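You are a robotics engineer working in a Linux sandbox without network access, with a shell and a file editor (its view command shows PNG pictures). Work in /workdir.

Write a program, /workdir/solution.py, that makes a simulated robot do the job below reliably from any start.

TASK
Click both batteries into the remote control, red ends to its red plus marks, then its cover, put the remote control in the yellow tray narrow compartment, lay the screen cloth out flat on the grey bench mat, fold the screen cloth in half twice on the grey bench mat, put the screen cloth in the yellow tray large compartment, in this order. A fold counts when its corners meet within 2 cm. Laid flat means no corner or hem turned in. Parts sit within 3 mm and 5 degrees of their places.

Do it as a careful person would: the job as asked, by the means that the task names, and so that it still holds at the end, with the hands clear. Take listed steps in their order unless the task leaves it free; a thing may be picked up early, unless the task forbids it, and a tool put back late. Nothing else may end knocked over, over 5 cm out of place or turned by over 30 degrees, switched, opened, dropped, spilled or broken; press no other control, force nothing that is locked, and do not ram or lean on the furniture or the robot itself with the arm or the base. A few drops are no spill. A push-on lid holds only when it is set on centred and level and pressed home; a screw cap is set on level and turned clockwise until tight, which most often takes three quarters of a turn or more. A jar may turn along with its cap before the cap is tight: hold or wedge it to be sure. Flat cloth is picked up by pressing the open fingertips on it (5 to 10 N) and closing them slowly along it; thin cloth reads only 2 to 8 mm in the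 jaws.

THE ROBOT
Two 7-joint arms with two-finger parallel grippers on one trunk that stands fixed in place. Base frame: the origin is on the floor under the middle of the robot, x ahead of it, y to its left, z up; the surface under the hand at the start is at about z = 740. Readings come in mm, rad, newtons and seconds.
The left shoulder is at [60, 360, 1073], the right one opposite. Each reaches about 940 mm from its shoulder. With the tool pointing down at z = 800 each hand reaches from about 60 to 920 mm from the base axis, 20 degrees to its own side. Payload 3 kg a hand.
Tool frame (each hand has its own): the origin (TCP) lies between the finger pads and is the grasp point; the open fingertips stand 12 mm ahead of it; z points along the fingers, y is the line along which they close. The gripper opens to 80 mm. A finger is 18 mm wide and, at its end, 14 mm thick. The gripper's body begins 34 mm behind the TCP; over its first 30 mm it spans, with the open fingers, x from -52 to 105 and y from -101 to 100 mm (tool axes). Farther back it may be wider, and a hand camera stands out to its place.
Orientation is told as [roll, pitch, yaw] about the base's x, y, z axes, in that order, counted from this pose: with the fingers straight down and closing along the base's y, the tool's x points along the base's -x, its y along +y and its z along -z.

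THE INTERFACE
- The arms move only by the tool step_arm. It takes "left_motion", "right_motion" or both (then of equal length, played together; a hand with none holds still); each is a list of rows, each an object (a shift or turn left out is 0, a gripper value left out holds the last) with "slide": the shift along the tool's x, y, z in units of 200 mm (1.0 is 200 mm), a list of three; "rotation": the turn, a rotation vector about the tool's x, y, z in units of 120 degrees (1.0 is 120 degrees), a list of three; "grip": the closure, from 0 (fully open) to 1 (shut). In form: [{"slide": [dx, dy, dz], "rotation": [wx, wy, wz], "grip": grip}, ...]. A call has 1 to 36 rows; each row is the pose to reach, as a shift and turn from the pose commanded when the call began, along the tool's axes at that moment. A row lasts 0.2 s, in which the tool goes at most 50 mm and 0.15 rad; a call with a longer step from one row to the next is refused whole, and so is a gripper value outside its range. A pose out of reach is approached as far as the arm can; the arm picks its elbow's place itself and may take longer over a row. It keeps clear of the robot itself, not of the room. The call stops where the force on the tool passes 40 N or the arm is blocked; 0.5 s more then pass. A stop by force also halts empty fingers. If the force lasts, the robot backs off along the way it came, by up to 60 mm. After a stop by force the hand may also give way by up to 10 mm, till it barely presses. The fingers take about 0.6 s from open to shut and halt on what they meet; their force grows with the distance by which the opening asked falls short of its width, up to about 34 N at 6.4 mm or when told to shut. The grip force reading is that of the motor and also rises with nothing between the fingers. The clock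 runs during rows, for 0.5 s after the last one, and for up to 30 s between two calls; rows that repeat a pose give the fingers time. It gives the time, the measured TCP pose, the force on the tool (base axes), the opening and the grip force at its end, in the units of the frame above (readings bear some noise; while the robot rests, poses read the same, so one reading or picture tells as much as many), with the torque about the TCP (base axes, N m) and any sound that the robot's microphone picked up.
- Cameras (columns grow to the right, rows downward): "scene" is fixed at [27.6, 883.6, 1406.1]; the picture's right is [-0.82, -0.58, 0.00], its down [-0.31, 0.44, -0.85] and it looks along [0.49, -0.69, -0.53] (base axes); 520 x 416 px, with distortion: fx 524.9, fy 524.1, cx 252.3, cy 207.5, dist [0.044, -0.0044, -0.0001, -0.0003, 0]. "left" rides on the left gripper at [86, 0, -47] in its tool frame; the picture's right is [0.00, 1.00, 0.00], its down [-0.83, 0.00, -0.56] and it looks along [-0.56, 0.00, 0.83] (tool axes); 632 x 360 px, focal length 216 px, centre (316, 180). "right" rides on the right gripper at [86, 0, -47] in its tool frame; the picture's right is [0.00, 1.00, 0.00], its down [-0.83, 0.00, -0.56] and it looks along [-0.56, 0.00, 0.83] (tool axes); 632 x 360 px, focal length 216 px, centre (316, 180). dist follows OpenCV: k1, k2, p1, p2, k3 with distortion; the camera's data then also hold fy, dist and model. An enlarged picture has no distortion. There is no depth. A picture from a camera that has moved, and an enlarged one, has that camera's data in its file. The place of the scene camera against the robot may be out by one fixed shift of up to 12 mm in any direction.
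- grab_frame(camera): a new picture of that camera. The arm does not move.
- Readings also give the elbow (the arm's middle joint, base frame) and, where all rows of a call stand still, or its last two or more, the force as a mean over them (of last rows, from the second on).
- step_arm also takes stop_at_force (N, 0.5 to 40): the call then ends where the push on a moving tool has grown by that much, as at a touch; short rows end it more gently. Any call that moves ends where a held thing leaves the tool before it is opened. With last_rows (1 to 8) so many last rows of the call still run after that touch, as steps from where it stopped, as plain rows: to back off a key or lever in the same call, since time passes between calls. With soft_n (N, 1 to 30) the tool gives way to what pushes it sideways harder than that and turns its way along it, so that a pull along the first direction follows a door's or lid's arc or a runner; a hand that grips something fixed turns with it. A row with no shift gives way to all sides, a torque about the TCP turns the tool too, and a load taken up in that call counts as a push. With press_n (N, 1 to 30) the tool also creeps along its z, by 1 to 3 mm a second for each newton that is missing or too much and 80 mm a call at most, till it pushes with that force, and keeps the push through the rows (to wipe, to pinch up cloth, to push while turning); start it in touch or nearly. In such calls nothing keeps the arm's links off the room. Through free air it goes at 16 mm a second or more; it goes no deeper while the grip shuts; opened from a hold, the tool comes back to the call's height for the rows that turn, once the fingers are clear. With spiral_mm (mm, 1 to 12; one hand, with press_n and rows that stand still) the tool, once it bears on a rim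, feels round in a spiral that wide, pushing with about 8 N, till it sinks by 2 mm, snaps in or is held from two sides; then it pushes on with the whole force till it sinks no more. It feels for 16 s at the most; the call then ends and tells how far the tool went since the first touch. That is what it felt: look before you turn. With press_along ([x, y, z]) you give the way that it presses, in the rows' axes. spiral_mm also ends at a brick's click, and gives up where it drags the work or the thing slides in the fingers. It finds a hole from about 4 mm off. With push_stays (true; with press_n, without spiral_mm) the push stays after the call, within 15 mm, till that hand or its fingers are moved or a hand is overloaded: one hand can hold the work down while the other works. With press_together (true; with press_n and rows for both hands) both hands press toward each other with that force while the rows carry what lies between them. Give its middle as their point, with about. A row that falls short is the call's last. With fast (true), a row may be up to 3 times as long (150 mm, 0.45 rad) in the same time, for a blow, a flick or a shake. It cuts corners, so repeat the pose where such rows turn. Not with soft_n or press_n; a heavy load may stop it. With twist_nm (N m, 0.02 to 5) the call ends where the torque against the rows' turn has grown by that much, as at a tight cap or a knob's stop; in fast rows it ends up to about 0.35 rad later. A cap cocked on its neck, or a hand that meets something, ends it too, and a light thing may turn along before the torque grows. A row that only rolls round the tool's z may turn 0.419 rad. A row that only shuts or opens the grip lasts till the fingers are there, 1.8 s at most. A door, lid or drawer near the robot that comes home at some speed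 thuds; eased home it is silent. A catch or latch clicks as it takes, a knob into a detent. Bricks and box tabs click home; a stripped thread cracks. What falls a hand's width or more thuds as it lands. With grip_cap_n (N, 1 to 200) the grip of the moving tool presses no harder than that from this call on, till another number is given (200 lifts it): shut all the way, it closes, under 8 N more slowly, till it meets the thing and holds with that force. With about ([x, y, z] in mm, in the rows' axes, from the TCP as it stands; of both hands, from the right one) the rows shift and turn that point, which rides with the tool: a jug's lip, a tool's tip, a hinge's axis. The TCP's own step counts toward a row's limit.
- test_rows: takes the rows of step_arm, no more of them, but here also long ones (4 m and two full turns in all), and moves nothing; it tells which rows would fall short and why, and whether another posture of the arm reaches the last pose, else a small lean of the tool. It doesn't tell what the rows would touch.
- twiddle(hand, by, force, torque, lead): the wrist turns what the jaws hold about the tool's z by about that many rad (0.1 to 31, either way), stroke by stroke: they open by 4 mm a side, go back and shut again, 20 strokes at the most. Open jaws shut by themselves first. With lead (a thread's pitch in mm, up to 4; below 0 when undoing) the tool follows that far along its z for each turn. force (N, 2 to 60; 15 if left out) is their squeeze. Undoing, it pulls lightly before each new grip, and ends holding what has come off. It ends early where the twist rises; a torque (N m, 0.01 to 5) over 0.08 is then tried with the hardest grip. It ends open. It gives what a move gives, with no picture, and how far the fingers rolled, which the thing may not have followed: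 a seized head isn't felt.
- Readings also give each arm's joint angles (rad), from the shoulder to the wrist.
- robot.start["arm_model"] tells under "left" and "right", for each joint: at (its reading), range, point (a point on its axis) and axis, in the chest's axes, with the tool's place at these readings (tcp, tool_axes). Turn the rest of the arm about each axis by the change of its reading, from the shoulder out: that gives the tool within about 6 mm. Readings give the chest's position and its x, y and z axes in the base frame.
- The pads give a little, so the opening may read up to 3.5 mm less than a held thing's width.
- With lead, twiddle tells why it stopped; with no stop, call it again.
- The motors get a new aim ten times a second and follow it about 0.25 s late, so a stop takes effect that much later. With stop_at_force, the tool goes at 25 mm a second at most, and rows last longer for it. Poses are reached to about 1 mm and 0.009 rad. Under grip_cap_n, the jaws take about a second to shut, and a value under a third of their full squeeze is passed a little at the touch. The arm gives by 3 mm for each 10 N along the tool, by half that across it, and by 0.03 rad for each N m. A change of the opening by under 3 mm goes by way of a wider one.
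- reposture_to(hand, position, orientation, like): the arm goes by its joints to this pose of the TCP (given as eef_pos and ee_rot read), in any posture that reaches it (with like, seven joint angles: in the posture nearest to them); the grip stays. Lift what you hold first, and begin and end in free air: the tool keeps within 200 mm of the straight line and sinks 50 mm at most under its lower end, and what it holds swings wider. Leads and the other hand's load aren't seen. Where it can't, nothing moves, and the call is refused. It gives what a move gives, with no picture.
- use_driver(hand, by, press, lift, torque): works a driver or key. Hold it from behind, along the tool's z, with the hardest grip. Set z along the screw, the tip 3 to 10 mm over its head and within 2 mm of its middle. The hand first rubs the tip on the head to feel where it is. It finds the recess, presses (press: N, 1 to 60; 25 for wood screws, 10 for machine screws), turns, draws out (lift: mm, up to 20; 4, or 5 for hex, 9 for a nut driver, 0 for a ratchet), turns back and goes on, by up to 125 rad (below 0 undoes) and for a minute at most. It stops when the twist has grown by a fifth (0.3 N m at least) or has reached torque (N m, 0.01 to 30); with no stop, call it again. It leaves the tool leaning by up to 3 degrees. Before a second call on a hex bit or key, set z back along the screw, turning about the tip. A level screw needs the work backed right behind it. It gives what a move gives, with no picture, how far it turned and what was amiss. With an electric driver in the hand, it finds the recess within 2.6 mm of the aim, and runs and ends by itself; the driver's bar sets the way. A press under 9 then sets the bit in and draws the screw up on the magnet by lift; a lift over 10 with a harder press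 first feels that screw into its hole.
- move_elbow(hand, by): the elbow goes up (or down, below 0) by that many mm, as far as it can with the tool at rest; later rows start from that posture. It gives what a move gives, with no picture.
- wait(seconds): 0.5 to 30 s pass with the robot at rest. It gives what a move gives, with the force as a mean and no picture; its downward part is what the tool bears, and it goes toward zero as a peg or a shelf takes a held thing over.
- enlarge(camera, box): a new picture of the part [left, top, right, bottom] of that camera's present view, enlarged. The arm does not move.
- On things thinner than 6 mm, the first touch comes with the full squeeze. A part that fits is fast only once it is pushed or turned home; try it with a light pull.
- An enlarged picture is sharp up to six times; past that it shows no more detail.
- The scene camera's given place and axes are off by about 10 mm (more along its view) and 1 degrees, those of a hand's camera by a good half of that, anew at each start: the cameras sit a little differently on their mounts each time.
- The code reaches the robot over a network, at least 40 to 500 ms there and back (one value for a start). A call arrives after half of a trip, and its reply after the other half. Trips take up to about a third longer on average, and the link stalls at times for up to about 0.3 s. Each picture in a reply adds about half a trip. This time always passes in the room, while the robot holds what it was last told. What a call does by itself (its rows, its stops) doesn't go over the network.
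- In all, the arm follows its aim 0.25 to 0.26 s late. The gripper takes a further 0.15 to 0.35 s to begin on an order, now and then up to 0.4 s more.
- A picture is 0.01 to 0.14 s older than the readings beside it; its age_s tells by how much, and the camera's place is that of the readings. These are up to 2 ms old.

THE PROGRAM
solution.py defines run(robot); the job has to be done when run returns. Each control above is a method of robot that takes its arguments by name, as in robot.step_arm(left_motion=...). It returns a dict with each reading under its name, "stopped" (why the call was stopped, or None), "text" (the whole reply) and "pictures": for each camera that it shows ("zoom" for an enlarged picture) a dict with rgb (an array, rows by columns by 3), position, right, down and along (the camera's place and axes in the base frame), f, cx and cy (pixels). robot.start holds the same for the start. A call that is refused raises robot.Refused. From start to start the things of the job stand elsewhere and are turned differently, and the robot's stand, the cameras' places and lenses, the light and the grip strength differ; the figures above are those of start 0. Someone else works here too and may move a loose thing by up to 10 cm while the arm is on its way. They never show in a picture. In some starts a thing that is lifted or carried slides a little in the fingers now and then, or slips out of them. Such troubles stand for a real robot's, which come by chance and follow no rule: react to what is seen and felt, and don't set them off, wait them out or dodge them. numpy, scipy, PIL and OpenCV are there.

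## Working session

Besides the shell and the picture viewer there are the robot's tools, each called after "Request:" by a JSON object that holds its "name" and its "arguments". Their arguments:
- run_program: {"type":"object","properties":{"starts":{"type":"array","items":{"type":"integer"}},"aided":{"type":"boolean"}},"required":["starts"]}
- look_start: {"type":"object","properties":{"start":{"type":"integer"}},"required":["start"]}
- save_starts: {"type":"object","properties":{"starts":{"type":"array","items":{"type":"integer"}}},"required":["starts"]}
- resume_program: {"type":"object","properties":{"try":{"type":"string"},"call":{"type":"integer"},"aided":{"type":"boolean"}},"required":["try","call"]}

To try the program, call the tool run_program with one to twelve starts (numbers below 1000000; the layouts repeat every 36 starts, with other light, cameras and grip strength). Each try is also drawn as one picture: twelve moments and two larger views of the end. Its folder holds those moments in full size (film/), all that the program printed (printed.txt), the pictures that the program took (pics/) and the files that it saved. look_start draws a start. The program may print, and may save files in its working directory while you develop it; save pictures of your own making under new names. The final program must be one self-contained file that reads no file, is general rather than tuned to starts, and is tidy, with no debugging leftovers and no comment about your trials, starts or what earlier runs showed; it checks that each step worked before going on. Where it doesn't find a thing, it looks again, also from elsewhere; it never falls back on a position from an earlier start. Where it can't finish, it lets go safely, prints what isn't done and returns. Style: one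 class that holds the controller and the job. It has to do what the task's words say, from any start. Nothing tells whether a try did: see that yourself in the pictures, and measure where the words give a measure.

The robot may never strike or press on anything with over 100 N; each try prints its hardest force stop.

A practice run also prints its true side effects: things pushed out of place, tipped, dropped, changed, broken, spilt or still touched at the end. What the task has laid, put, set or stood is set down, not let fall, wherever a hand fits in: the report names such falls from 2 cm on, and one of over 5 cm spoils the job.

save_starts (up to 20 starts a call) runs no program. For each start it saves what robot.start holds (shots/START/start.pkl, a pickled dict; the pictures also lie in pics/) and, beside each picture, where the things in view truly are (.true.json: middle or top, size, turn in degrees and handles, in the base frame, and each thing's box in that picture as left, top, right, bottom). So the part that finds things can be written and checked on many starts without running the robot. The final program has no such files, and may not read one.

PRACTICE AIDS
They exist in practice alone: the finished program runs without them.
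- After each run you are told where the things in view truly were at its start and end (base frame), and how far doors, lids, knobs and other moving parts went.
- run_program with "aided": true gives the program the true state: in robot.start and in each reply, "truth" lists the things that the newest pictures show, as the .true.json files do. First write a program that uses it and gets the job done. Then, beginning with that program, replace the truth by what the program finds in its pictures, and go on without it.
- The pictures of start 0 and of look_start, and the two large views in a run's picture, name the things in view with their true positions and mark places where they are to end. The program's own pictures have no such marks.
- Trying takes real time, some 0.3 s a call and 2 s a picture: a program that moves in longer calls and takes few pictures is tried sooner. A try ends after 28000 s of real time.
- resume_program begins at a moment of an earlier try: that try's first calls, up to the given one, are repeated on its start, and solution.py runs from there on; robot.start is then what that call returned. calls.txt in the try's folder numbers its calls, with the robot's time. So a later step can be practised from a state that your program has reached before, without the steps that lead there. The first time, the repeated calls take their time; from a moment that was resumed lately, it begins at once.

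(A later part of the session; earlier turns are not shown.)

Request:
{"name": "run_program", "arguments": {"starts": [5780,5814,5854,5868,5918,5941,5981,6020,6060,6110,6149,6189], "aided": true}}

```text
start 5780: the program ran to its end; ended at 212 s after 127 calls; force stops 0; side effects: none; picture: runs/071_start5780/film.png
truly, at the start (base frame, mm): remote control middle [413.0, -119.0, 772.0], turned 43.0 degrees; battery middle [494.0, -134.0, 755.0], turned 32.0 degrees; battery middle [513.0, -164.0, 755.0], turned -148.0 degrees; battery cover middle [410.0, -207.0, 757.0], turned 26.0 degrees; yellow tray narrow compartment top [611.0, 450.0, 744.0], turned -71.0 degrees; screen cloth middle [447.0, 41.0, 753.0], its own corners [[360.0, -87.0, 741.0], [561.0, -40.0, 741.0], [533.0, 156.0, 744.0], [320.0, 112.0, 742.0]], 42% lying open; grey bench mat top [480.0, 111.0, 740.0], turned 0.0 degrees; yellow tray large compartment top [466.0, 399.0, 744.0], turned -71.0 degrees; remote board middle [431.0, -146.0, 746.0], turned -58.0 degrees; red loom middle [570.0, -436.0, 743.0]; yellow loom middle [670.0, -436.0, 743.0]; red plug middle [593.0, -518.0, 745.0], turned -95.0 degrees; red plug middle [547.0, -518.0, 745.0], turned -85.0 degrees; yellow plug middle [647.0, -518.0, 745.0], turned -76.0 degrees; yellow plug middle [693.0, -518.0, 745.0], turned -109.0 degrees; yellow tray middle [508.0, 414.0, 752.0], turned -71.0 degrees
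truly, at the end (base frame, mm): remote control middle [419.0, -126.0, 762.0], turned 42.0 degrees; battery middle [388.0, -166.0, 764.0], turned 42.0 degrees; battery middle [376.0, -153.0, 764.0], turned 42.0 degrees; battery cover middle [419.0, -221.0, 757.0], turned 30.0 degrees; yellow tray narrow compartment top [611.0, 450.0, 744.0], turned -71.0 degrees; screen cloth middle [447.0, 41.0, 753.0], its own corners [[360.0, -87.0, 741.0], [561.0, -40.0, 741.0], [533.0, 156.0, 744.0], [320.0, 112.0, 742.0]], 43% lying open; grey bench mat top [480.0, 111.0, 740.0], turned 0.0 degrees; yellow tray large compartment top [466.0, 399.0, 744.0], turned -71.0 degrees; pilot bulb middle [550.0, 610.0, 765.0], turned -90.0 degrees; cartridge fuse middle [550.0, 700.0, 764.0], turned -90.0 degrees; red plug middle [547.0, -518.0, 745.0], turned -85.0 degrees; control knob middle [595.0, 610.0, 756.0], turned -40.0 degrees; control knob middle [597.0, 655.0, 756.0], turned -125.0 degrees; control knob middle [595.0, 700.0, 756.0], turned -70.0 degrees; red plug middle [593.0, -518.0, 745.0], turned -95.0 degrees; yellow tray middle [508.0, 414.0, 752.0], turned -71.0 degrees
Stopped: the cover is not to be found. Not done: clicking on the cover; putting the remote control in the tray; laying out and folding the cloth; putting the cloth in the tray; leaving the board at its place.

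start 5814: the program ran to its end; ended at 616 s after 327 calls; force stops 0; side effects: none; picture: runs/071_start5814/film.png
truly, at the start (base frame, mm): remote control middle [487.0, -90.0, 762.0], turned 73.0 degrees; battery middle [577.0, -45.0, 755.0], turned 70.0 degrees; battery middle [611.0, -58.0, 755.0], turned -110.0 degrees; battery cover middle [555.0, -155.0, 757.0], turned 64.0 degrees; yellow tray narrow compartment top [693.0, 364.0, 744.0], turned -96.0 degrees; screen cloth middle [608.0, 92.0, 754.0], its own corners [[510.0, -32.0, 749.0], [718.0, 3.0, 741.0], [701.0, 204.0, 744.0], [485.0, 171.0, 742.0]], 43% lying open; grey bench mat top [530.0, 111.0, 740.0], turned 0.0 degrees; yellow tray large compartment top [540.0, 380.0, 744.0], turned -96.0 degrees; yellow tray middle [584.0, 375.0, 752.0], turned -96.0 degrees; red loom middle [620.0, -436.0, 743.0]; yellow loom middle [720.0, -436.0, 743.0]; remote board middle [535.0, -94.0, 745.0], turned -20.0 degrees; red plug middle [643.0, -518.0, 745.0], turned -95.0 degrees; yellow plug middle [697.0, -518.0, 745.0], turned -76.0 degrees; red plug middle [597.0, -518.0, 745.0], turned -85.0 degrees; yellow plug middle [743.0, -518.0, 745.0], turned -109.0 degrees
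truly, at the end (base frame, mm): remote control middle [695.0, 368.0, 757.0], turned 84.0 degrees; battery cover middle [690.0, 319.0, 762.0], turned 84.0 degrees; yellow tray narrow compartment top [694.0, 364.0, 744.0], turned -96.0 degrees; screen cloth middle [531.0, 384.0, 755.0], its own corners [[586.0, 303.0, 754.0], [587.0, 302.0, 756.0], [579.0, 302.0, 756.0], [578.0, 296.0, 756.0]], 23% lying open; grey bench mat top [530.0, 111.0, 740.0], turned 0.0 degrees; pilot bulb middle [600.0, 610.0, 765.0], turned -90.0 degrees; red plug middle [597.0, -518.0, 745.0], turned -85.0 degrees; control knob middle [645.0, 610.0, 756.0], turned -40.0 degrees; red plug middle [643.0, -518.0, 745.0], turned -95.0 degrees; red loom middle [620.0, -436.0, 743.0]; smoothing capacitor middle [697.0, 685.0, 778.0], turned -90.0 degrees; fittings board middle [675.0, 655.0, 750.0], turned -90.0 degrees; fuse cap middle [697.0, 620.0, 761.0], turned -90.0 degrees; yellow tray middle [585.0, 375.0, 752.0], turned -96.0 degrees; yellow plug middle [697.0, -518.0, 745.0], turned -76.0 degrees; screening can middle [750.0, 607.0, 778.0], turned -90.0 degrees
The job is done.

start 5854: the program ran to its end; ended at 263 s after 142 calls; force stops 0; side effects: none; picture: runs/071_start5854/film.png
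truly, at the start (base frame, mm): remote control middle [511.0, 41.0, 762.0], turned -18.0 degrees; battery middle [547.0, -39.0, 755.0], turned -19.0 degrees; battery middle [535.0, -73.0, 755.0], turned 161.0 degrees; battery cover middle [437.0, -20.0, 757.0], turned -25.0 degrees; yellow tray narrow compartment top [581.0, 542.0, 744.0], turned -76.0 degrees; screen cloth middle [487.0, 172.0, 754.0], its own corners [[381.0, 55.0, 743.0], [590.0, 77.0, 741.0], [587.0, 278.0, 744.0], [368.0, 259.0, 742.0]], 44% lying open; grey bench mat top [480.0, 210.0, 740.0], turned 0.0 degrees; yellow tray large compartment top [432.0, 504.0, 744.0], turned -76.0 degrees; yellow tray middle [475.0, 515.0, 752.0], turned -76.0 degrees; yellow loom middle [670.0, -336.0, 743.0]; remote board middle [497.0, 2.0, 745.0], turned -109.0 degrees; red loom middle [570.0, -336.0, 743.0]; yellow plug middle [693.0, -418.0, 745.0], turned -109.0 degrees; yellow plug middle [647.0, -418.0, 745.0], turned -76.0 degrees; red plug middle [593.0, -418.0, 745.0], turned -95.0 degrees
truly, at the end (base frame, mm): remote control middle [521.0, 47.0, 761.0], turned -25.0 degrees; battery middle [480.0, 76.0, 764.0], turned -26.0 degrees; battery middle [472.0, 60.0, 764.0], turned -24.0 degrees; battery cover middle [437.0, -20.0, 757.0], turned -25.0 degrees; yellow tray narrow compartment top [581.0, 542.0, 744.0], turned -76.0 degrees; screen cloth middle [496.0, 184.0, 756.0], its own corners [[424.0, 94.0, 765.0], [560.0, 82.0, 741.0], [587.0, 278.0, 743.0], [368.0, 259.0, 742.0]], 36% lying open; grey bench mat top [480.0, 210.0, 740.0], turned 0.0 degrees; yellow tray large compartment top [432.0, 504.0, 744.0], turned -76.0 degrees; yellow tray middle [475.0, 515.0, 752.0], turned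 -76.0 degrees; pilot bulb middle [550.0, 710.0, 765.0], turned -90.0 degrees; control knob middle [595.0, 710.0, 756.0], turned -40.0 degrees; cartridge fuse middle [550.0, 800.0, 764.0], turned -90.0 degrees; red plug middle [547.0, -418.0, 745.0], turned -85.0 degrees; control knob middle [597.0, 755.0, 756.0], turned -125.0 degrees; fuse cap middle [647.0, 720.0, 761.0], turned -90.0 degrees; red plug middle [593.0, -418.0, 745.0], turned -95.0 degrees
Stopped: the cover is not to be found. Not done: clicking on the cover; putting the remote control in the tray; laying out and folding the cloth; putting the cloth in the tray; leaving the board at its place.

start 5868: the program ran to its end; ended at 565 s after 276 calls; force stops 0; side effects: none; picture: runs/071_start5868/film.png
truly, at the start (base frame, mm): remote control middle [347.0, -201.0, 761.0], turned 64.0 degrees; battery middle [432.0, -175.0, 755.0], turned 64.0 degrees; battery middle [464.0, -191.0, 755.0], turned -116.0 degrees; battery cover middle [399.0, -281.0, 757.0], turned 58.0 degrees; yellow tray narrow compartment top [576.0, 400.0, 744.0], turned -78.0 degrees; screen cloth middle [505.0, 73.0, 753.0], its own corners [[396.0, -41.0, 741.0], [606.0, -24.0, 741.0], [606.0, 174.0, 743.0], [389.0, 161.0, 742.0]], 43% lying open; grey bench mat top [480.0, 111.0, 740.0], turned 0.0 degrees; yellow tray large compartment top [426.0, 368.0, 744.0], turned -78.0 degrees; red loom middle [570.0, -436.0, 743.0]; red plug middle [547.0, -518.0, 745.0], turned -85.0 degrees; yellow loom middle [670.0, -436.0, 743.0]; red plug middle [593.0, -518.0, 745.0], turned -95.0 degrees; remote board middle [385.0, -219.0, 745.0], turned -26.0 degrees; yellow plug middle [647.0, -518.0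, 745.0], turned -76.0 degrees; yellow plug middle [693.0, -518.0, 745.0], turned -109.0 degrees; yellow tray middle [469.0, 378.0, 752.0], turned -78.0 degrees
truly, at the end (base frame, mm): remote control middle [577.0, 400.0, 757.0], turned 102.0 degrees; battery cover middle [588.0, 351.0, 762.0], turned 102.0 degrees; yellow tray narrow compartment top [576.0, 400.0, 744.0], turned -78.0 degrees; screen cloth middle [416.0, 354.0, 753.0], its own corners [[508.0, 303.0, 745.0], [506.0, 303.0, 761.0], [502.0, 302.0, 751.0], [498.0, 299.0, 750.0]], 24% lying open; grey bench mat top [480.0, 111.0, 740.0], turned 0.0 degrees; yellow tray large compartment top [426.0, 368.0, 744.0], turned -78.0 degrees; pilot bulb middle [550.0, 610.0, 765.0], turned -90.0 degrees; red plug middle [547.0, -518.0, 745.0], turned -85.0 degrees; control knob middle [595.0, 610.0, 756.0], turned -40.0 degrees; control knob middle [597.0, 655.0, 756.0], turned -125.0 degrees; control knob middle [595.0, 700.0, 756.0], turned -70.0 degrees; red plug middle [593.0, -518.0, 745.0], turned -95.0 degrees; smoothing capacitor middle [647.0, 685.0, 778.0], turned -90.0 degrees; fuse cap middle [647.0, 620.0, 761.0], turned -90.0 degrees; fittings board middle [625.0, 655.0, 750.0], turned -90.0 degrees; yellow tray middle [469.0, 378.0, 752.0], turned -78.0 degrees
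The job is done.

start 5918: the program ran to its end; ended at 591 s after 301 calls; force stops 3, the hardest at 40 N; side effects: none; picture: runs/071_start5918/film.png
truly, at the start (base frame, mm): remote control middle [488.0, -207.0, 761.0], turned -71.0 degrees; battery middle [446.0, -285.0, 755.0], turned -71.0 degrees; battery middle [412.0, -297.0, 755.0], turned 109.0 degrees; battery cover middle [394.0, -187.0, 757.0], turned -77.0 degrees; yellow tray narrow compartment top [689.0, 351.0, 744.0], turned -82.0 degrees; screen cloth middle [472.0, 54.0, 753.0], its own corners [[391.0, -81.0, 741.0], [592.0, -18.0, 741.0], [549.0, 176.0, 744.0], [339.0, 115.0, 742.0]], 43% lying open; grey bench mat top [530.0, 60.0, 740.0], turned 0.0 degrees; yellow tray large compartment top [537.0, 328.0, 744.0], turned -82.0 degrees; remote board middle [448.0, -221.0, 745.0], turned -161.0 degrees; red loom middle [620.0, -486.0, 743.0]; yellow tray middle [581.0, 335.0, 752.0], turned -82.0 degrees; red plug middle [597.0, -568.0, 745.0], turned -85.0 degrees; red plug middle [643.0, -568.0, 745.0], turned -95.0 degrees; yellow loom middle [720.0, -486.0, 743.0]; yellow plug middle [697.0, -568.0, 745.0], turned -76.0 degrees; yellow plug middle [743.0, -568.0, 745.0], turned -109.0 degrees
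truly, at the end (base frame, mm): remote control middle [690.0, 349.0, 757.0], turned 99.0 degrees; battery cover middle [698.0, 300.0, 762.0], turned 99.0 degrees; yellow tray narrow compartment top [689.0, 351.0, 744.0], turned -82.0 degrees; screen cloth middle [527.0, 323.0, 753.0], its own corners [[595.0, 257.0, 745.0], [611.0, 249.0, 755.0], [606.0, 249.0, 755.0], [601.0, 269.0, 746.0]], 24% lying open; grey bench mat top [530.0, 60.0, 740.0], turned 0.0 degrees; yellow tray large compartment top [537.0, 328.0, 744.0], turned -82.0 degrees; pilot bulb middle [600.0, 560.0, 765.0], turned -90.0 degrees; red plug middle [597.0, -568.0, 745.0], turned -85.0 degrees; control knob middle [647.0, 605.0, 756.0], turned -125.0 degrees; control knob middle [645.0, 560.0, 756.0], turned -40.0 degrees; control knob middle [645.0, 650.0, 756.0], turned -70.0 degrees; red plug middle [643.0, -568.0, 745.0], turned -95.0 degrees; red loom middle [620.0, -486.0, 743.0]; smoothing capacitor middle [697.0, 635.0, 778.0], turned -90.0 degrees; fittings board middle [675.0, 605.0, 750.0], turned -90.0 degrees; fuse cap middle [697.0, 570.0, 761.0], turned -90.0 degrees
The job is done.

start 5941: the program ran to its end; ended at 716 s after 404 calls; force stops 0; side effects: none; picture: runs/071_start5941/film.png
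truly, at the start (base frame, mm): remote control middle [379.0, -177.0, 761.0], turned 98.0 degrees; battery middle [436.0, -110.0, 755.0], turned 98.0 degrees; battery middle [471.0, -105.0, 755.0], turned -82.0 degrees; battery cover middle [467.0, -216.0, 757.0], turned 92.0 degrees; yellow tray narrow compartment top [601.0, 412.0, 744.0], turned -79.0 degrees; screen cloth middle [427.0, 127.0, 753.0], its own corners [[355.0, -12.0, 741.0], [551.0, 64.0, 741.0], [495.0, 254.0, 744.0], [290.0, 179.0, 742.0]], 43% lying open; grey bench mat top [480.0, 111.0, 740.0], turned 0.0 degrees; yellow tray large compartment top [450.0, 384.0, 744.0], turned -79.0 degrees; remote board middle [421.0, -172.0, 745.0], turned 8.0 degrees; red loom middle [570.0, -436.0, 743.0]; yellow loom middle [670.0, -436.0, 743.0]; red plug middle [547.0, -518.0, 745.0], turned -85.0 degrees; yellow tray middle [494.0, 392.0, 752.0], turned -79.0 degrees; red plug middle [593.0, -518.0, 745.0], turned -95.0 degrees; yellow plug middle [647.0, -518.0, 745.0], turned -76.0 degrees; yellow plug middle [693.0, -518.0, 745.0], turned -109.0 degrees
truly, at the end (base frame, mm): remote control middle [603.0, 412.0, 757.0], turned 101.0 degrees; battery cover middle [612.0, 363.0, 762.0], turned 101.0 degrees; yellow tray narrow compartment top [602.0, 412.0, 744.0], turned -79.0 degrees; screen cloth middle [447.0, 385.0, 752.0], its own corners [[527.0, 320.0, 745.0], [537.0, 329.0, 747.0], [536.0, 327.0, 746.0], [529.0, 343.0, 745.0]], 25% lying open; grey bench mat top [480.0, 111.0, 740.0], turned 0.0 degrees; yellow tray large compartment top [451.0, 384.0, 744.0], turned -79.0 degrees; pilot bulb middle [550.0, 610.0, 765.0], turned -90.0 degrees; red plug middle [547.0, -518.0, 745.0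], turned -85.0 degrees; control knob middle [595.0, 610.0, 756.0], turned -40.0 degrees; red plug middle [593.0, -518.0, 745.0], turned -95.0 degrees; fuse cap middle [647.0, 620.0, 761.0], turned -90.0 degrees; yellow tray middle [495.0, 392.0, 752.0], turned -79.0 degrees; fittings board middle [625.0, 655.0, 750.0], turned -90.0 degrees; red loom middle [570.0, -436.0, 743.0]; yellow plug middle [647.0, -518.0, 745.0], turned -76.0 degrees; screening can middle [700.0, 607.0, 778.0], turned -90.0 degrees
The job is done.

start 5981: the program ran to its end; ended at 561 s after 304 calls; force stops 0; side effects: none; picture: runs/071_start5981/film.png
truly, at the start (base frame, mm): remote control middle [451.0, -130.0, 761.0], turned 53.0 degrees; battery middle [539.0, -121.0, 755.0], turned 53.0 degrees; battery middle [568.0, -143.0, 755.0], turned -127.0 degrees; battery cover middle [486.0, -219.0, 757.0], turned 47.0 degrees; yellow tray narrow compartment top [602.0, 335.0, 744.0], turned -116.0 degrees; screen cloth middle [438.0, 112.0, 753.0], its own corners [[356.0, -22.0, 741.0], [557.0, 39.0, 741.0], [516.0, 233.0, 744.0], [306.0, 174.0, 742.0]], 43% lying open; grey bench mat top [480.0, 111.0, 740.0], turned 0.0 degrees; yellow tray large compartment top [463.0, 403.0, 744.0], turned -116.0 degrees; remote board middle [485.0, -155.0, 745.0], turned -37.0 degrees; red loom middle [570.0, -436.0, 743.0]; yellow loom middle [670.0, -436.0, 743.0]; yellow tray middle [504.0, 383.0, 752.0], turned -116.0 degrees; red plug middle [593.0, -518.0, 745.0], turned -95.0 degrees; red plug middle [547.0, -518.0, 745.0], turned -85.0 degrees; yellow plug middle [647.0, -518.0, 745.0], turned -76.0 degrees; yellow plug middle [693.0, -518.0, 745.0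], turned -109.0 degrees
truly, at the end (base frame, mm): screen cloth middle [480.0, 408.0, 753.0], its own corners [[504.0, 321.0, 745.0], [503.0, 303.0, 748.0], [509.0, 300.0, 747.0], [504.0, 318.0, 747.0]], 25% lying open; red plug middle [547.0, -518.0, 745.0], turned -85.0 degrees; red plug middle [593.0, -518.0, 745.0], turned -95.0 degrees; smoothing capacitor middle [647.0, 685.0, 778.0], turned -90.0 degrees; red loom middle [570.0, -436.0, 743.0]; yellow tray middle [504.0, 383.0, 752.0], turned -116.0 degrees; yellow plug middle [647.0, -518.0, 745.0], turned -76.0 degrees; screening can middle [700.0, 655.0, 778.0], turned -90.0 degrees; screening can middle [700.0, 703.0, 778.0], turned -90.0 degrees; yellow plug middle [693.0, -518.0, 745.0], turned -109.0 degrees; yellow loom middle [670.0, -436.0, 743.0]
The job is done.

start 6020: the program ran to its end; ended at 576 s after 316 calls; force stops 0; side effects: none; picture: runs/071_start6020/film.png
truly, at the start (base frame, mm): remote control middle [516.0, -209.0, 761.0], turned -55.0 degrees; battery middle [497.0, -295.0, 755.0], turned -55.0 degrees; battery middle [468.0, -316.0, 755.0], turned 125.0 degrees; battery cover middle [420.0, -215.0, 757.0], turned -61.0 degrees; yellow tray narrow compartment top [603.0, 381.0, 744.0], turned -78.0 degrees; screen cloth middle [472.0, 66.0, 753.0], its own corners [[383.0, -64.0, 741.0], [588.0, -13.0, 741.0], [556.0, 183.0, 744.0], [343.0, 135.0, 742.0]], 42% lying open; grey bench mat top [480.0, 111.0, 740.0], turned 0.0 degrees; yellow tray large compartment top [453.0, 348.0, 744.0], turned -78.0 degrees; red loom middle [570.0, -436.0, 743.0]; remote board middle [481.0, -233.0, 745.0], turned -145.0 degrees; yellow loom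 middle [670.0, -436.0, 743.0]; red plug middle [593.0, -518.0, 745.0], turned -95.0 degrees; red plug middle [547.0, -518.0, 745.0], turned -85.0 degrees; yellow plug middle [647.0, -518.0, 745.0], turned -76.0 degrees; yellow plug middle [693.0, -518.0, 745.0], turned -109.0 degrees; yellow tray middle [497.0, 358.0, 752.0], turned -78.0 degrees
truly, at the end (base frame, mm): remote control middle [603.0, 382.0, 757.0], turned 102.0 degrees; battery cover middle [613.0, 333.0, 762.0], turned 102.0 degrees; yellow tray narrow compartment top [603.0, 381.0, 744.0], turned -78.0 degrees; screen cloth middle [465.0, 364.0, 752.0], its own corners [[546.0, 301.0, 745.0], [539.0, 299.0, 754.0], [547.0, 296.0, 750.0], [543.0, 296.0, 748.0]], 25% lying open; grey bench mat top [480.0, 111.0, 740.0], turned 0.0 degrees; yellow tray large compartment top [453.0, 348.0, 744.0], turned -78.0 degrees; pilot bulb middle [550.0, 610.0, 765.0], turned -90.0 degrees; red plug middle [547.0, -518.0, 745.0], turned -85.0 degrees; control knob middle [595.0, 610.0, 756.0], turned -40.0 degrees; control knob middle [597.0, 655.0, 756.0], turned -125.0 degrees; red plug middle [593.0, -518.0, 745.0], turned -95.0 degrees; smoothing capacitor middle [647.0, 685.0, 778.0], turned -90.0 degrees; fuse cap middle [647.0, 620.0, 761.0], turned -90.0 degrees; fittings board middle [625.0, 655.0, 750.0], turned -90.0 degrees; red loom middle [570.0, -436.0, 743.0]; yellow plug middle [647.0, -518.0, 745.0], turned -76.0 degrees
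The job is done.

start 6060: the program ran to its end; ended at 610 s after 329 calls; force stops 1, the hardest at 40 N; side effects: none; picture: runs/071_start6060/film.png
truly, at the start (base frame, mm): remote control middle [404.0, -131.0, 761.0], turned 117.0 degrees; battery middle [434.0, -48.0, 755.0], turned 117.0 degrees; battery middle [466.0, -32.0, 755.0], turned -63.0 degrees; battery cover middle [499.0, -138.0, 757.0], turned 111.0 degrees; yellow tray narrow compartment top [586.0, 401.0, 744.0], turned -81.0 degrees; screen cloth middle [434.0, 109.0, 753.0], its own corners [[341.0, -17.0, 741.0], [547.0, 26.0, 741.0], [523.0, 222.0, 744.0], [308.0, 182.0, 742.0]], 43% lying open; grey bench mat top [480.0, 111.0, 740.0], turned 0.0 degrees; yellow tray large compartment top [434.0, 378.0, 744.0], turned -81.0 degrees; remote board middle [441.0, -112.0, 745.0], turned 27.0 degrees; red loom middle [570.0, -436.0, 743.0]; yellow tray middle [478.0, 384.0, 752.0], turned -81.0 degrees; yellow loom middle [670.0, -436.0, 743.0]; red plug middle [547.0, -518.0, 745.0], turned -85.0 degrees; red plug middle [593.0, -518.0, 745.0], turned -95.0 degrees
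truly, at the end (base frame, mm): screen cloth middle [426.0, 378.0, 752.0], its own corners [[496.0, 318.0, 745.0], [514.0, 311.0, 755.0], [515.0, 315.0, 754.0], [499.0, 325.0, 746.0]], 26% lying open; grey bench mat top [480.0, 111.0, 740.0], turned 0.0 degrees; yellow tray large compartment top [434.0, 378.0, 744.0], turned -81.0 degrees; red plug middle [547.0, -518.0, 745.0], turned -85.0 degrees; control knob middle [597.0, 655.0, 756.0], turned -125.0 degrees; red plug middle [593.0, -518.0, 745.0], turned -95.0 degrees; smoothing capacitor middle [647.0, 685.0, 778.0], turned -90.0 degrees; fuse cap middle [647.0, 620.0, 761.0], turned -90.0 degrees; yellow tray middle [478.0, 384.0, 752.0], turned -81.0 degrees; fittings board middle [625.0, 655.0, 750.0], turned -90.0 degrees; red loom middle [570.0, -436.0, 743.0]; yellow plug middle [647.0, -518.0, 745.0], turned -76.0 degrees; screening can middle [700.0, 607.0, 778.0], turned -90.0 degrees; screening can middle [700.0, 655.0, 778.0], turned -90.0 degrees; screening can middle [700.0, 703.0, 778.0], turned -90.0 degrees; yellow plug middle [693.0, -518.0, 745.0], turned -109.0 degrees
The job is done.

start 6110: the program ran to its end; ended at 548 s after 299 calls; force stops 0; side effects: none; picture: runs/071_start6110/film.png
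truly, at the start (base frame, mm): remote control middle [403.0, -274.0, 761.0], turned 165.0 degrees; battery middle [361.0, -196.0, 755.0], turned 165.0 degrees; battery middle [370.0, -161.0, 755.0], turned -15.0 degrees; battery cover middle [472.0, -207.0, 757.0], turned 159.0 degrees; yellow tray narrow compartment top [625.0, 367.0, 744.0], turned -77.0 degrees; screen cloth middle [517.0, 19.0, 753.0], its own corners [[396.0, -81.0, 741.0], [606.0, -89.0, 741.0], [630.0, 108.0, 744.0], [412.0, 121.0, 742.0]], 42% lying open; grey bench mat top [480.0, 61.0, 740.0], turned 0.0 degrees; yellow tray large compartment top [475.0, 334.0, 744.0], turned -77.0 degrees; yellow tray middle [519.0, 343.0, 752.0], turned -77.0 degrees; remote board middle [413.0, -233.0, 745.0], turned 75.0 degrees; red loom middle [570.0, -486.0, 743.0]; red plug middle [547.0, -568.0, 745.0], turned -85.0 degrees; yellow loom middle [670.0, -486.0, 743.0]; red plug middle [593.0, -568.0, 745.0], turned -95.0 degrees; yellow plug middle [647.0, -568.0, 745.0], turned -76.0 degrees; yellow plug middle [693.0, -568.0, 745.0], turned -109.0 degrees
truly, at the end (base frame, mm): remote control middle [625.0, 370.0, 757.0], turned 102.0 degrees; battery cover middle [636.0, 321.0, 762.0], turned 102.0 degrees; yellow tray narrow compartment top [625.0, 367.0, 744.0], turned -77.0 degrees; screen cloth middle [462.0, 319.0, 754.0], its own corners [[540.0, 260.0, 753.0], [555.0, 262.0, 757.0], [552.0, 263.0, 745.0], [545.0, 274.0, 745.0]], 25% lying open; grey bench mat top [480.0, 61.0, 740.0], turned 0.0 degrees; yellow tray large compartment top [475.0, 334.0, 744.0], turned -77.0 degrees; pilot bulb middle [550.0, 560.0, 765.0], turned -90.0 degrees; red plug middle [547.0, -568.0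, 745.0], turned -85.0 degrees; control knob middle [595.0, 560.0, 756.0], turned -40.0 degrees; red plug middle [593.0, -568.0, 745.0], turned -95.0 degrees; red loom middle [570.0, -486.0, 743.0]; fittings board middle [625.0, 605.0, 750.0], turned -90.0 degrees; fuse cap middle [647.0, 570.0, 761.0], turned -90.0 degrees; yellow plug middle [647.0, -568.0, 745.0], turned -76.0 degrees; screening can middle [700.0, 605.0, 778.0], turned -90.0 degrees; screening can middle [700.0, 557.0, 778.0], turned -90.0 degrees
Stopped: the cloth does not lie in the large compartment. Not done: putting the cloth in the tray; leaving the board at its place.

start 6149: the program ran to its end; ended at 527 s after 309 calls; force stops 3, the hardest at 40 N; side effects: none; picture: runs/071_start6149/film.png
truly, at the start (base frame, mm): remote control middle [361.0, -239.0, 761.0], turned 128.0 degrees; battery middle [375.0, -152.0, 755.0], turned 128.0 degrees; battery middle [404.0, -130.0, 755.0], turned -52.0 degrees; battery cover middle [456.0, -228.0, 757.0], turned 122.0 degrees; yellow tray narrow compartment top [602.0, 441.0, 744.0], turned -64.0 degrees; screen cloth middle [529.0, 158.0, 753.0], its own corners [[438.0, 30.0, 741.0], [643.0, 77.0, 741.0], [616.0, 273.0, 744.0], [402.0, 229.0, 742.0]], 43% lying open; grey bench mat top [480.0, 111.0, 740.0], turned 0.0 degrees; yellow tray large compartment top [463.0, 375.0, 744.0], turned -64.0 degrees; red loom middle [570.0, -436.0, 743.0]; yellow loom middle [670.0, -436.0, 743.0]; red plug middle [593.0, -518.0, 745.0], turned -95.0 degrees; red plug middle [547.0, -518.0, 745.0], turned -85.0 degrees; yellow plug middle [647.0, -518.0, 745.0], turned -76.0 degrees; yellow plug middle [693.0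, -518.0, 745.0], turned -109.0 degrees; yellow tray middle [503.0, 394.0, 752.0], turned -64.0 degrees; remote board middle [394.0, -213.0, 745.0], turned 38.0 degrees
truly, at the end (base frame, mm): remote control middle [602.0, 441.0, 757.0], turned 115.0 degrees; battery cover middle [623.0, 395.0, 762.0], turned 115.0 degrees; yellow tray narrow compartment top [602.0, 441.0, 744.0], turned -64.0 degrees; screen cloth middle [457.0, 365.0, 753.0], its own corners [[549.0, 316.0, 745.0], [557.0, 328.0, 750.0], [552.0, 328.0, 748.0], [549.0, 331.0, 746.0]], 24% lying open; grey bench mat top [480.0, 111.0, 740.0], turned 0.0 degrees; yellow tray large compartment top [463.0, 375.0, 744.0], turned -64.0 degrees; pilot bulb middle [550.0, 610.0, 765.0], turned -90.0 degrees; cartridge fuse middle [550.0, 700.0, 764.0], turned -90.0 degrees; red plug middle [547.0, -518.0, 745.0], turned -85.0 degrees; control knob middle [595.0, 610.0, 756.0], turned -40.0 degrees; control knob middle [597.0, 655.0, 756.0], turned -125.0 degrees; red plug middle [593.0, -518.0, 745.0], turned -95.0 degrees; smoothing capacitor middle [647.0, 685.0, 778.0], turned -90.0 degrees; fuse cap middle [647.0, 620.0, 761.0], turned -90.0 degrees; yellow tray middle [503.0, 394.0, 752.0], turned -64.0 degrees; fittings board middle [625.0, 655.0, 750.0], turned -90.0 degrees
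The job is done.

start 6189: the program ran to its end; ended at 622 s after 327 calls; force stops 0; side effects: none; picture: runs/071_start6189/film.png
truly, at the start (base frame, mm): remote control middle [435.0, -72.0, 763.0], turned 58.0 degrees; battery middle [510.0, -51.0, 755.0], turned 56.0 degrees; battery middle [540.0, -71.0, 755.0], turned -124.0 degrees; battery cover middle [465.0, -153.0, 757.0], turned 51.0 degrees; yellow tray narrow compartment top [660.0, 404.0, 744.0], turned -72.0 degrees; screen cloth middle [521.0, 71.0, 753.0], its own corners [[422.0, -55.0, 749.0], [629.0, -21.0, 741.0], [615.0, 182.0, 743.0], [398.0, 151.0, 742.0]], 44% lying open; grey bench mat top [480.0, 111.0, 740.0], turned 0.0 degrees; yellow tray large compartment top [514.0, 356.0, 744.0], turned -72.0 degrees; yellow tray middle [556.0, 370.0, 752.0], turned -72.0 degrees; red loom middle [570.0, -436.0, 743.0]; yellow loom middle [670.0, -436.0, 743.0]; remote board middle [458.0, -89.0, 745.0], turned -33.0 degrees; red plug middle [547.0, -518.0, 745.0], turned -85.0 degrees; red plug middle [593.0, -518.0, 745.0], turned -95.0 degrees; yellow plug middle [647.0, -518.0, 745.0], turned -76.0 degrees; screening can middle [700.0, 607.0, 778.0], turned -90.0 degrees
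truly, at the end (base frame, mm): remote control middle [656.0, 404.0, 757.0], turned 107.0 degrees; battery cover middle [671.0, 356.0, 762.0], turned 107.0 degrees; screen cloth middle [501.0, 342.0, 756.0], its own corners [[573.0, 296.0, 745.0], [593.0, 293.0, 757.0], [595.0, 296.0, 757.0], [586.0, 301.0, 745.0]], 23% lying open; grey bench mat top [480.0, 111.0, 740.0], turned 0.0 degrees; yellow tray large compartment top [514.0, 356.0, 744.0], turned -72.0 degrees; pilot bulb middle [550.0, 610.0, 765.0], turned -90.0 degrees; red plug middle [547.0, -518.0, 745.0], turned -85.0 degrees; control knob middle [595.0, 610.0, 756.0], turned -40.0 degrees; control knob middle [597.0, 655.0, 756.0], turned -125.0 degrees; red plug middle [593.0, -518.0, 745.0], turned -95.0 degrees; fuse cap middle [647.0, 620.0, 761.0], turned -90.0 degrees; fittings board middle [625.0, 655.0, 750.0], turned -90.0 degrees; red loom middle [570.0, -436.0, 743.0]; yellow plug middle [647.0, -518.0, 745.0], turned -76.0 degrees; screening can middle [700.0, 607.0, 778.0], turned -90.0 degrees; screening can middle [700.0, 655.0, 778.0], turned -90.0 degrees
Stopped: the cloth does not lie in the large compartment. Not done: putting the cloth in the tray; leaving the board at its place.
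```

```bash
cd /workdir; for n in 5780 5854; do echo == $n; cat runs/071_start$n/log.txt | cut -c1-150; done; for d in runs/071_*; do echo == $d; sed -n '/make_room/,$p' $d/log.txt | grep -v "^#\|shut\|is_flat\|flat \[" | cut -c1-110 | sed 's/HARD.*/HARD/' ; done
```

```text
== 5780
#28 fit_batteries t40 r64
  tip <[414, -120] 43> [168.  25.]
  grasp r [ 414. -120.] 26.1 
  lower 2.2 
  grasp r [ 514. -165.] 12.6 
  lower 1.0 
  press 0.1  snap
  grasp r [ 495. -136.] 13.0 
  lower 0.6 
  press 0.0  snap
#107 fit_cover t180 r249
Stopped: the cover is not to be found. Not done: clicking on the cover; putting the remote control in the tray; laying out and folding the cloth; putt
#126 withdraw t208 r286
== 5854
#29 fit_batteries t42 r64
  grasp r [547. -39.] 12.8 
  lower 6.6 
  press -0.4  snap
  grasp r [535. -73.] 12.7 
  lower 0.4 
  press -0.1  snap
#112 fit_cover t200 r278
  NOTE 135 right hand : row 6 (row 6: the arm is stretched; short by 8.0 mm and 0.017 rad)
  NOTE 137 right hand : row 14 (row 14: the arm is stretched; short by 8.0 mm and 0.017 rad)
Stopped: the cover is not to be found. Not done: clicking on the cover; putting the remote control in the tray; laying out and folding the cloth; putt
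#141 withdraw t261 r353
== runs/071_start5780
== runs/071_start5814
  see_board <[537, -93] 70> 0.20 room -37 
  push_board -110 105 
  see_board <[513, -182] 73> 0.19 room 10 
  NOTE 152 left hand : row 13 (row 13: the arm is stretched; short by 12.0 mm and 0.017 rad)
  NOTE 154 left hand : row 13 (row 13: the arm is stretched; short by 12.0 mm and 0.017 rad)
  NOTE 165 left hand : row 13 (row 13: the arm is stretched; short by 13.0 mm and 0.087 rad)
  NOTE 167 left hand : row 14 (row 14: the arm is stretched; short by 33.0 mm and 0.035 rad)
  NOTE 169 left hand : row 1 (row 1: the arm is stretched; short by 32.0 mm and 0.017 rad)
  NOTE 171 left hand : row 13 (row 13: the arm is stretched; short by 7.0 mm and 0.0 rad)
  NOTE 183 left hand : row 1 (row 1: the arm is stretched; short by 7.0 mm and 0.035 rad)
  NOTE 185 left hand : row 14 (row 14: the arm is stretched; short by 33.0 mm and 0.035 rad)
  NOTE 202 right hand : row 2 (row 2: the arm would meet the other arm; short by 27.0 mm and 0.0 rad)
  NOTE 204 left hand : row 4 (row 4: the arm is stretched; short by 17.0 mm and 0.052 rad)
  NOTE 206 left hand : row 13 (row 13: the arm is stretched; short by 12.0 mm and 0.017 rad)
! strip (8 3) (9 1) [322. 155.]
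  overhang l -28 
  overhang r -22 
  NOTE 224 left hand : row 13 (row 13: the arm is stretched; short by 11.0 mm and 0.052 rad)
  NOTE 226 left hand : row 13 (row 13: the arm is stretched; short by 7.0 mm and 0.0 rad)
  NOTE 242 left hand : row 13 (row 13: the arm is stretched; short by 3.0 mm and 0.0 rad)
  NOTE 244 left hand : row 14 (row 14: the arm is stretched; short by 42.0 mm and 0.035 rad)
! strip (9 0) (9 1) [324. 154.]
  overhang l -24 
  overhang r -20 
! q (7 -15) (4 -4) (-7 9) (-5 10) max 28 [170. 161.]
  smooth mat (-1 10 0) (6 -7 9) (-3 -2 10) (-2 -1 12) 19/21 top 764 
! q (0 10) (6 -7) (-3 -2) (-2 -1) max 19 [163. 157.]
  smooth tray (0 4 0) (1 -6 2) (-3 -2 2) (2 4 2) 11/11 top 774 
  see_board <[512, -182] 73> 0.22 room 10 
  push_board 70 91 
  see_board <[547, -99] 70> 0.22 room -35 
The job is done.
== runs/071_start5854
== runs/071_start5868
  see_board <[385, -218] -116> 0.22 room 11 
! strip (7 8) (5 4) [317. 157.]
  overhang l -23 
  overhang r -11 
! q (5 -11) (-4 0) (-3 6) (2 6) max 19 [164. 164.]
  smooth mat (4 1 0) (-3 -2 2) (-2 1 3) (1 0 11) 7/11 top 762 
! q (4 1) (-3 -2) (-2 1) (1 0) max 7 [162. 159.]
  smooth tray (3 4 0) (-3 -5 5) (-1 -1 6) (1 2 16) 11/16 top 771 
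The job is done.
== runs/071_start5918
  see_board <[447, -222] -71> 0.15 room -7 
  push_board -71 45 
  see_board <[463, -267] -72> 0.14 room 17 
  HARD
  HARD
  HARD
! strip (6 11) (4 0) [319. 157.]
  overhang l -23 
  overhang r -14 
! q (0 -6) (-9 6) (3 0) (5 1) max 15 [166. 154.]
  smooth mat (-6 4 0) (-9 10 2) (7 -7 7) (8 -6 9) 24/25 top 768 
! q (-6 4) (-9 10) (7 -7) (8 -6) max 24 [163. 152.]
  smooth tray (-7 -4 0) (-10 9 1) (6 -4 10) (10 -1 10) 22/24 top 774 
  see_board <[463, -268] -71> 0.14 room 17 
  push_board 109 49 
  see_board <[451, -230] -71> 0.16 room -2 
The job is done.
== runs/071_start5941
  see_board <[421, -173] 97> 0.19 room 4 
  push_board -83 15 
  see_board <[423, -188] 98> 0.19 room 12 
! strip (6 9) (5 -3) [319. 157.]
  overhang l -27 
  overhang r -5 
! q (0 -5) (-1 -5) (4 -7) (-3 17) max 25 [166. 160.]
  smooth mat (0 -11 0) (-7 6 0) (5 -1 5) (1 6 3) 18/18 top 770 
! q (-1 -11) (-6 7) (5 -2) (1 5) max 18 [159. 161.]
  smooth tray (1 -11 0) (-10 9 0) (5 0 1) (4 2 2) 23/23 top 772 
  see_board <[423, -187] 98> 0.19 room 11 
  push_board 97 14 
  see_board <[422, -173] 97> 0.18 room 4 
The job is done.
== runs/071_start5981
  see_board <[486, -155] 52> 0.21 room -27 
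  push_board -128 85 
  see_board <[432, -223] 52> 0.24 room 14 
  NOTE 215 right hand : row 2 (row 2: the arm would meet the other arm; short by 10.0 mm and 0.0 rad)
! strip (6 8) (7 2) [322. 157.]
  overhang l -5 
  overhang r -7 
! q (-6 7) (-1 -2) (4 -1) (3 -3) max 13 [162. 163.]
  smooth mat (-9 6 0) (-5 -4 0) (8 2 1) (6 -4 2) 18/18 top 775 
! q (-9 6) (-5 -3) (8 1) (6 -4) max 18 [156. 165.]
  smooth tray (-10 3 0) (-7 2 2) (11 0 2) (6 -4 3) 22/22 top 777 
  see_board <[432, -223] 52> 0.24 room 15 
  push_board 52 86 
  see_board <[486, -153] 52> 0.22 room -28 
The job is done.
== runs/071_start6020
  see_board <[483, -232] 125> 0.19 room 10 
! strip (8 7) (5 0) [319. 156.]
  overhang l -10 
  overhang r -4 
! strip (6 1) (6 -1) [318. 153.]
  overhang l -20 
  overhang r -13 
! q (0 10) (1 -6) (2 0) (-3 -4) max 16 [162. 162.]
  smooth mat (1 4 0) (1 -1 3) (3 1 6) (-4 -4 8) 10/13 top 780 
! q (1 4) (1 -1) (3 1) (-4 -4) max 10 [159. 160.]
  smooth tray (0 4 0) (0 -2 3) (4 0 5) (-5 -2 9) 9/12 top 782 
The job is done.
== runs/071_start6060
  see_board <[442, -111] 117> 0.19 room -34 
  push_board -63 105 
  see_board <[475, -180] 116> 0.19 room 3 
  push_board -64 25 
  see_board <[485, -204] 115> 0.19 room 16 
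  HARD
! strip (9 8) (10 2) [323. 156.]
  overhang l -13 
  overhang r -9 
! q (0 -9) (-8 5) (6 -2) (2 7) max 16 [165. 160.]
  smooth mat (-2 1 0) (-9 3 3) (4 1 5) (7 -5 13) 18/21 top 773 
! q (-2 1) (-9 3) (4 1) (7 -5) max 18 [162. 158.]
  smooth tray (-9 -5 0) (-10 2 1) (9 4 9) (10 0 10) 21/22 top 777 
  see_board <[486, -205] 115> 0.22 room 16 
  push_board 117 103 
  see_board <[437, -117] 117> 0.18 room -31 
The job is done.
== runs/071_start6110
  see_board <[414, -231] 165> 0.19 room 14 
  NOTE 140 left hand : row 15 (row 15: the arm is stretched; short by 20.0 mm and 0.017 rad)
  NOTE 142 left hand : row 15 (row 15: the arm is stretched; short by 17.0 mm and 0.017 rad)
  NOTE 153 left hand : row 13 (row 13: the arm is stretched; short by 10.0 mm and 0.052 rad)
  NOTE 155 left hand : row 14 (row 14: the arm is stretched; short by 26.0 mm and 0.017 rad)
  NOTE 167 left hand : row 2 (row 2: the arm is stretched; short by 26.0 mm and 0.105 rad)
  NOTE 169 left hand : row 14 (row 14: the arm is stretched; short by 25.0 mm and 0.017 rad)
  NOTE 188 left hand : row 5 (row 5: the arm is stretched; short by 30.0 mm and 0.07 rad)
  NOTE 190 left hand : row 14 (row 14: the arm is stretched; short by 23.0 mm and 0.017 rad)
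! strip (5 10) (3 1) [319. 157.]
  overhang l -22 
  overhang r -4 
  NOTE 209 left hand : row 2 (row 2: the arm is stretched; short by 18.0 mm and 0.105 rad)
  NOTE 211 left hand : row 14 (row 14: the arm is stretched; short by 17.0 mm and 0.017 rad)
  NOTE 227 left hand : row 14 (row 14: the arm is stretched; short by 19.0 mm and 0.017 rad)
  NOTE 229 left hand : row 14 (row 14: the arm is stretched; short by 20.0 mm and 0.017 rad)
! strip (7 6) (6 3) [323. 156.]
  overhang l -15 
  overhang r -6 
! q (1 -11) (-6 5) (4 1) (1 4) max 18 [160. 165.]
  smooth mat (1 -9 1) (-6 11 0) (2 0 0) (3 -2 12) 22/22 top 780 
! q (1 -9) (-6 11) (2 0) (3 -2) max 22 [165. 158.]
  smooth tray (-4 -8 8) (-8 6 0) (4 1 0) (7 1 12) 16/20 top 774 
Stopped: the cloth does not lie in the large compartment. Not done: putting the cloth in the tray; leaving the
== runs/071_start6149
  see_board <[395, -212] 128> 0.21 room -0 
  push_board -142 35 
  see_board <[365, -234] 128> 0.20 room 13 
  HARD
  HARD
! strip (5 10) (3 5) [317. 157.]
  overhang l -40 
  overhang r -12 
! strip (9 7) (7 7) [321. 156.]
  overhang l -2 
  overhang r -11 
! q (5 -12) (-4 -2) (-2 6) (1 8) max 20 [164. 164.]
  HARD
  smooth mat (0 -7 0) (-1 2 3) (-1 3 4) (2 1 6) 10/11 top 761 
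! q (0 -7) (-1 2) (-1 3) (2 1) max 10 [161. 161.]
  smooth tray (1 -10 0) (-4 4 1) (-1 2 3) (4 4 5) 15/15 top 769 
  see_board <[365, -234] 128> 0.17 room 13 
  push_board 38 37 
  see_board <[397, -211] 128> 0.23 room -2 
The job is done.
== runs/071_start6189
  see_board <[459, -88] 57> 0.15 room -71 
  push_board -123 175 
  see_board <[369, -241] 59> 0.12 room 11 
  NOTE 165 left hand : row 1 (row 1: the arm is stretched; short by 14.0 mm and 0.087 rad)
  NOTE 167 left hand : row 14 (row 14: the arm is stretched; short by 17.0 mm and 0.017 rad)
  NOTE 179 left hand : row 2 (row 2: the arm is stretched; short by 15.0 mm and 0.07 rad)
  NOTE 181 left hand : row 14 (row 14: the arm is stretched; short by 18.0 mm and 0.017 rad)
  NOTE 200 left hand : row 5 (row 5: the arm is stretched; short by 16.0 mm and 0.052 rad)
  NOTE 202 left hand : row 14 (row 14: the arm is stretched; short by 15.0 mm and 0.017 rad)
! strip (8 8) (7 2) [321. 156.]
  overhang l -45 
  overhang r -16 
  NOTE 221 left hand : row 2 (row 2: the arm is stretched; short by 11.0 mm and 0.052 rad)
  NOTE 223 left hand : row 14 (row 14: the arm is stretched; short by 8.0 mm and 0.0 rad)
! strip (11 5) (8 2) [323. 153.]
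  overhang l -12 
  overhang r -10 
! q (-6 -4) (-5 6) (7 2) (3 -4) max 15 [173. 158.]
  smooth mat (-6 -6 0) (0 9 0) (2 5 18) (3 -8 15) 17/23 top 778 
! q (-6 -6) (0 9) (2 5) (3 -8) max 17 [169. 157.]
  smooth mat (-9 0 0) (-2 8 0) (7 0 15) (3 -8 14) 16/22 top 778 
! q (-9 0) (-2 8) (7 0) (3 -8) max 16 [169. 158.]
  smooth tray (-12 -7 0) (-3 4 0) (8 3 12) (7 0 12) 22/25 top 785 
Stopped: the cloth does not lie in the large compartment. Not done: putting the cloth in the tray; leaving the
```

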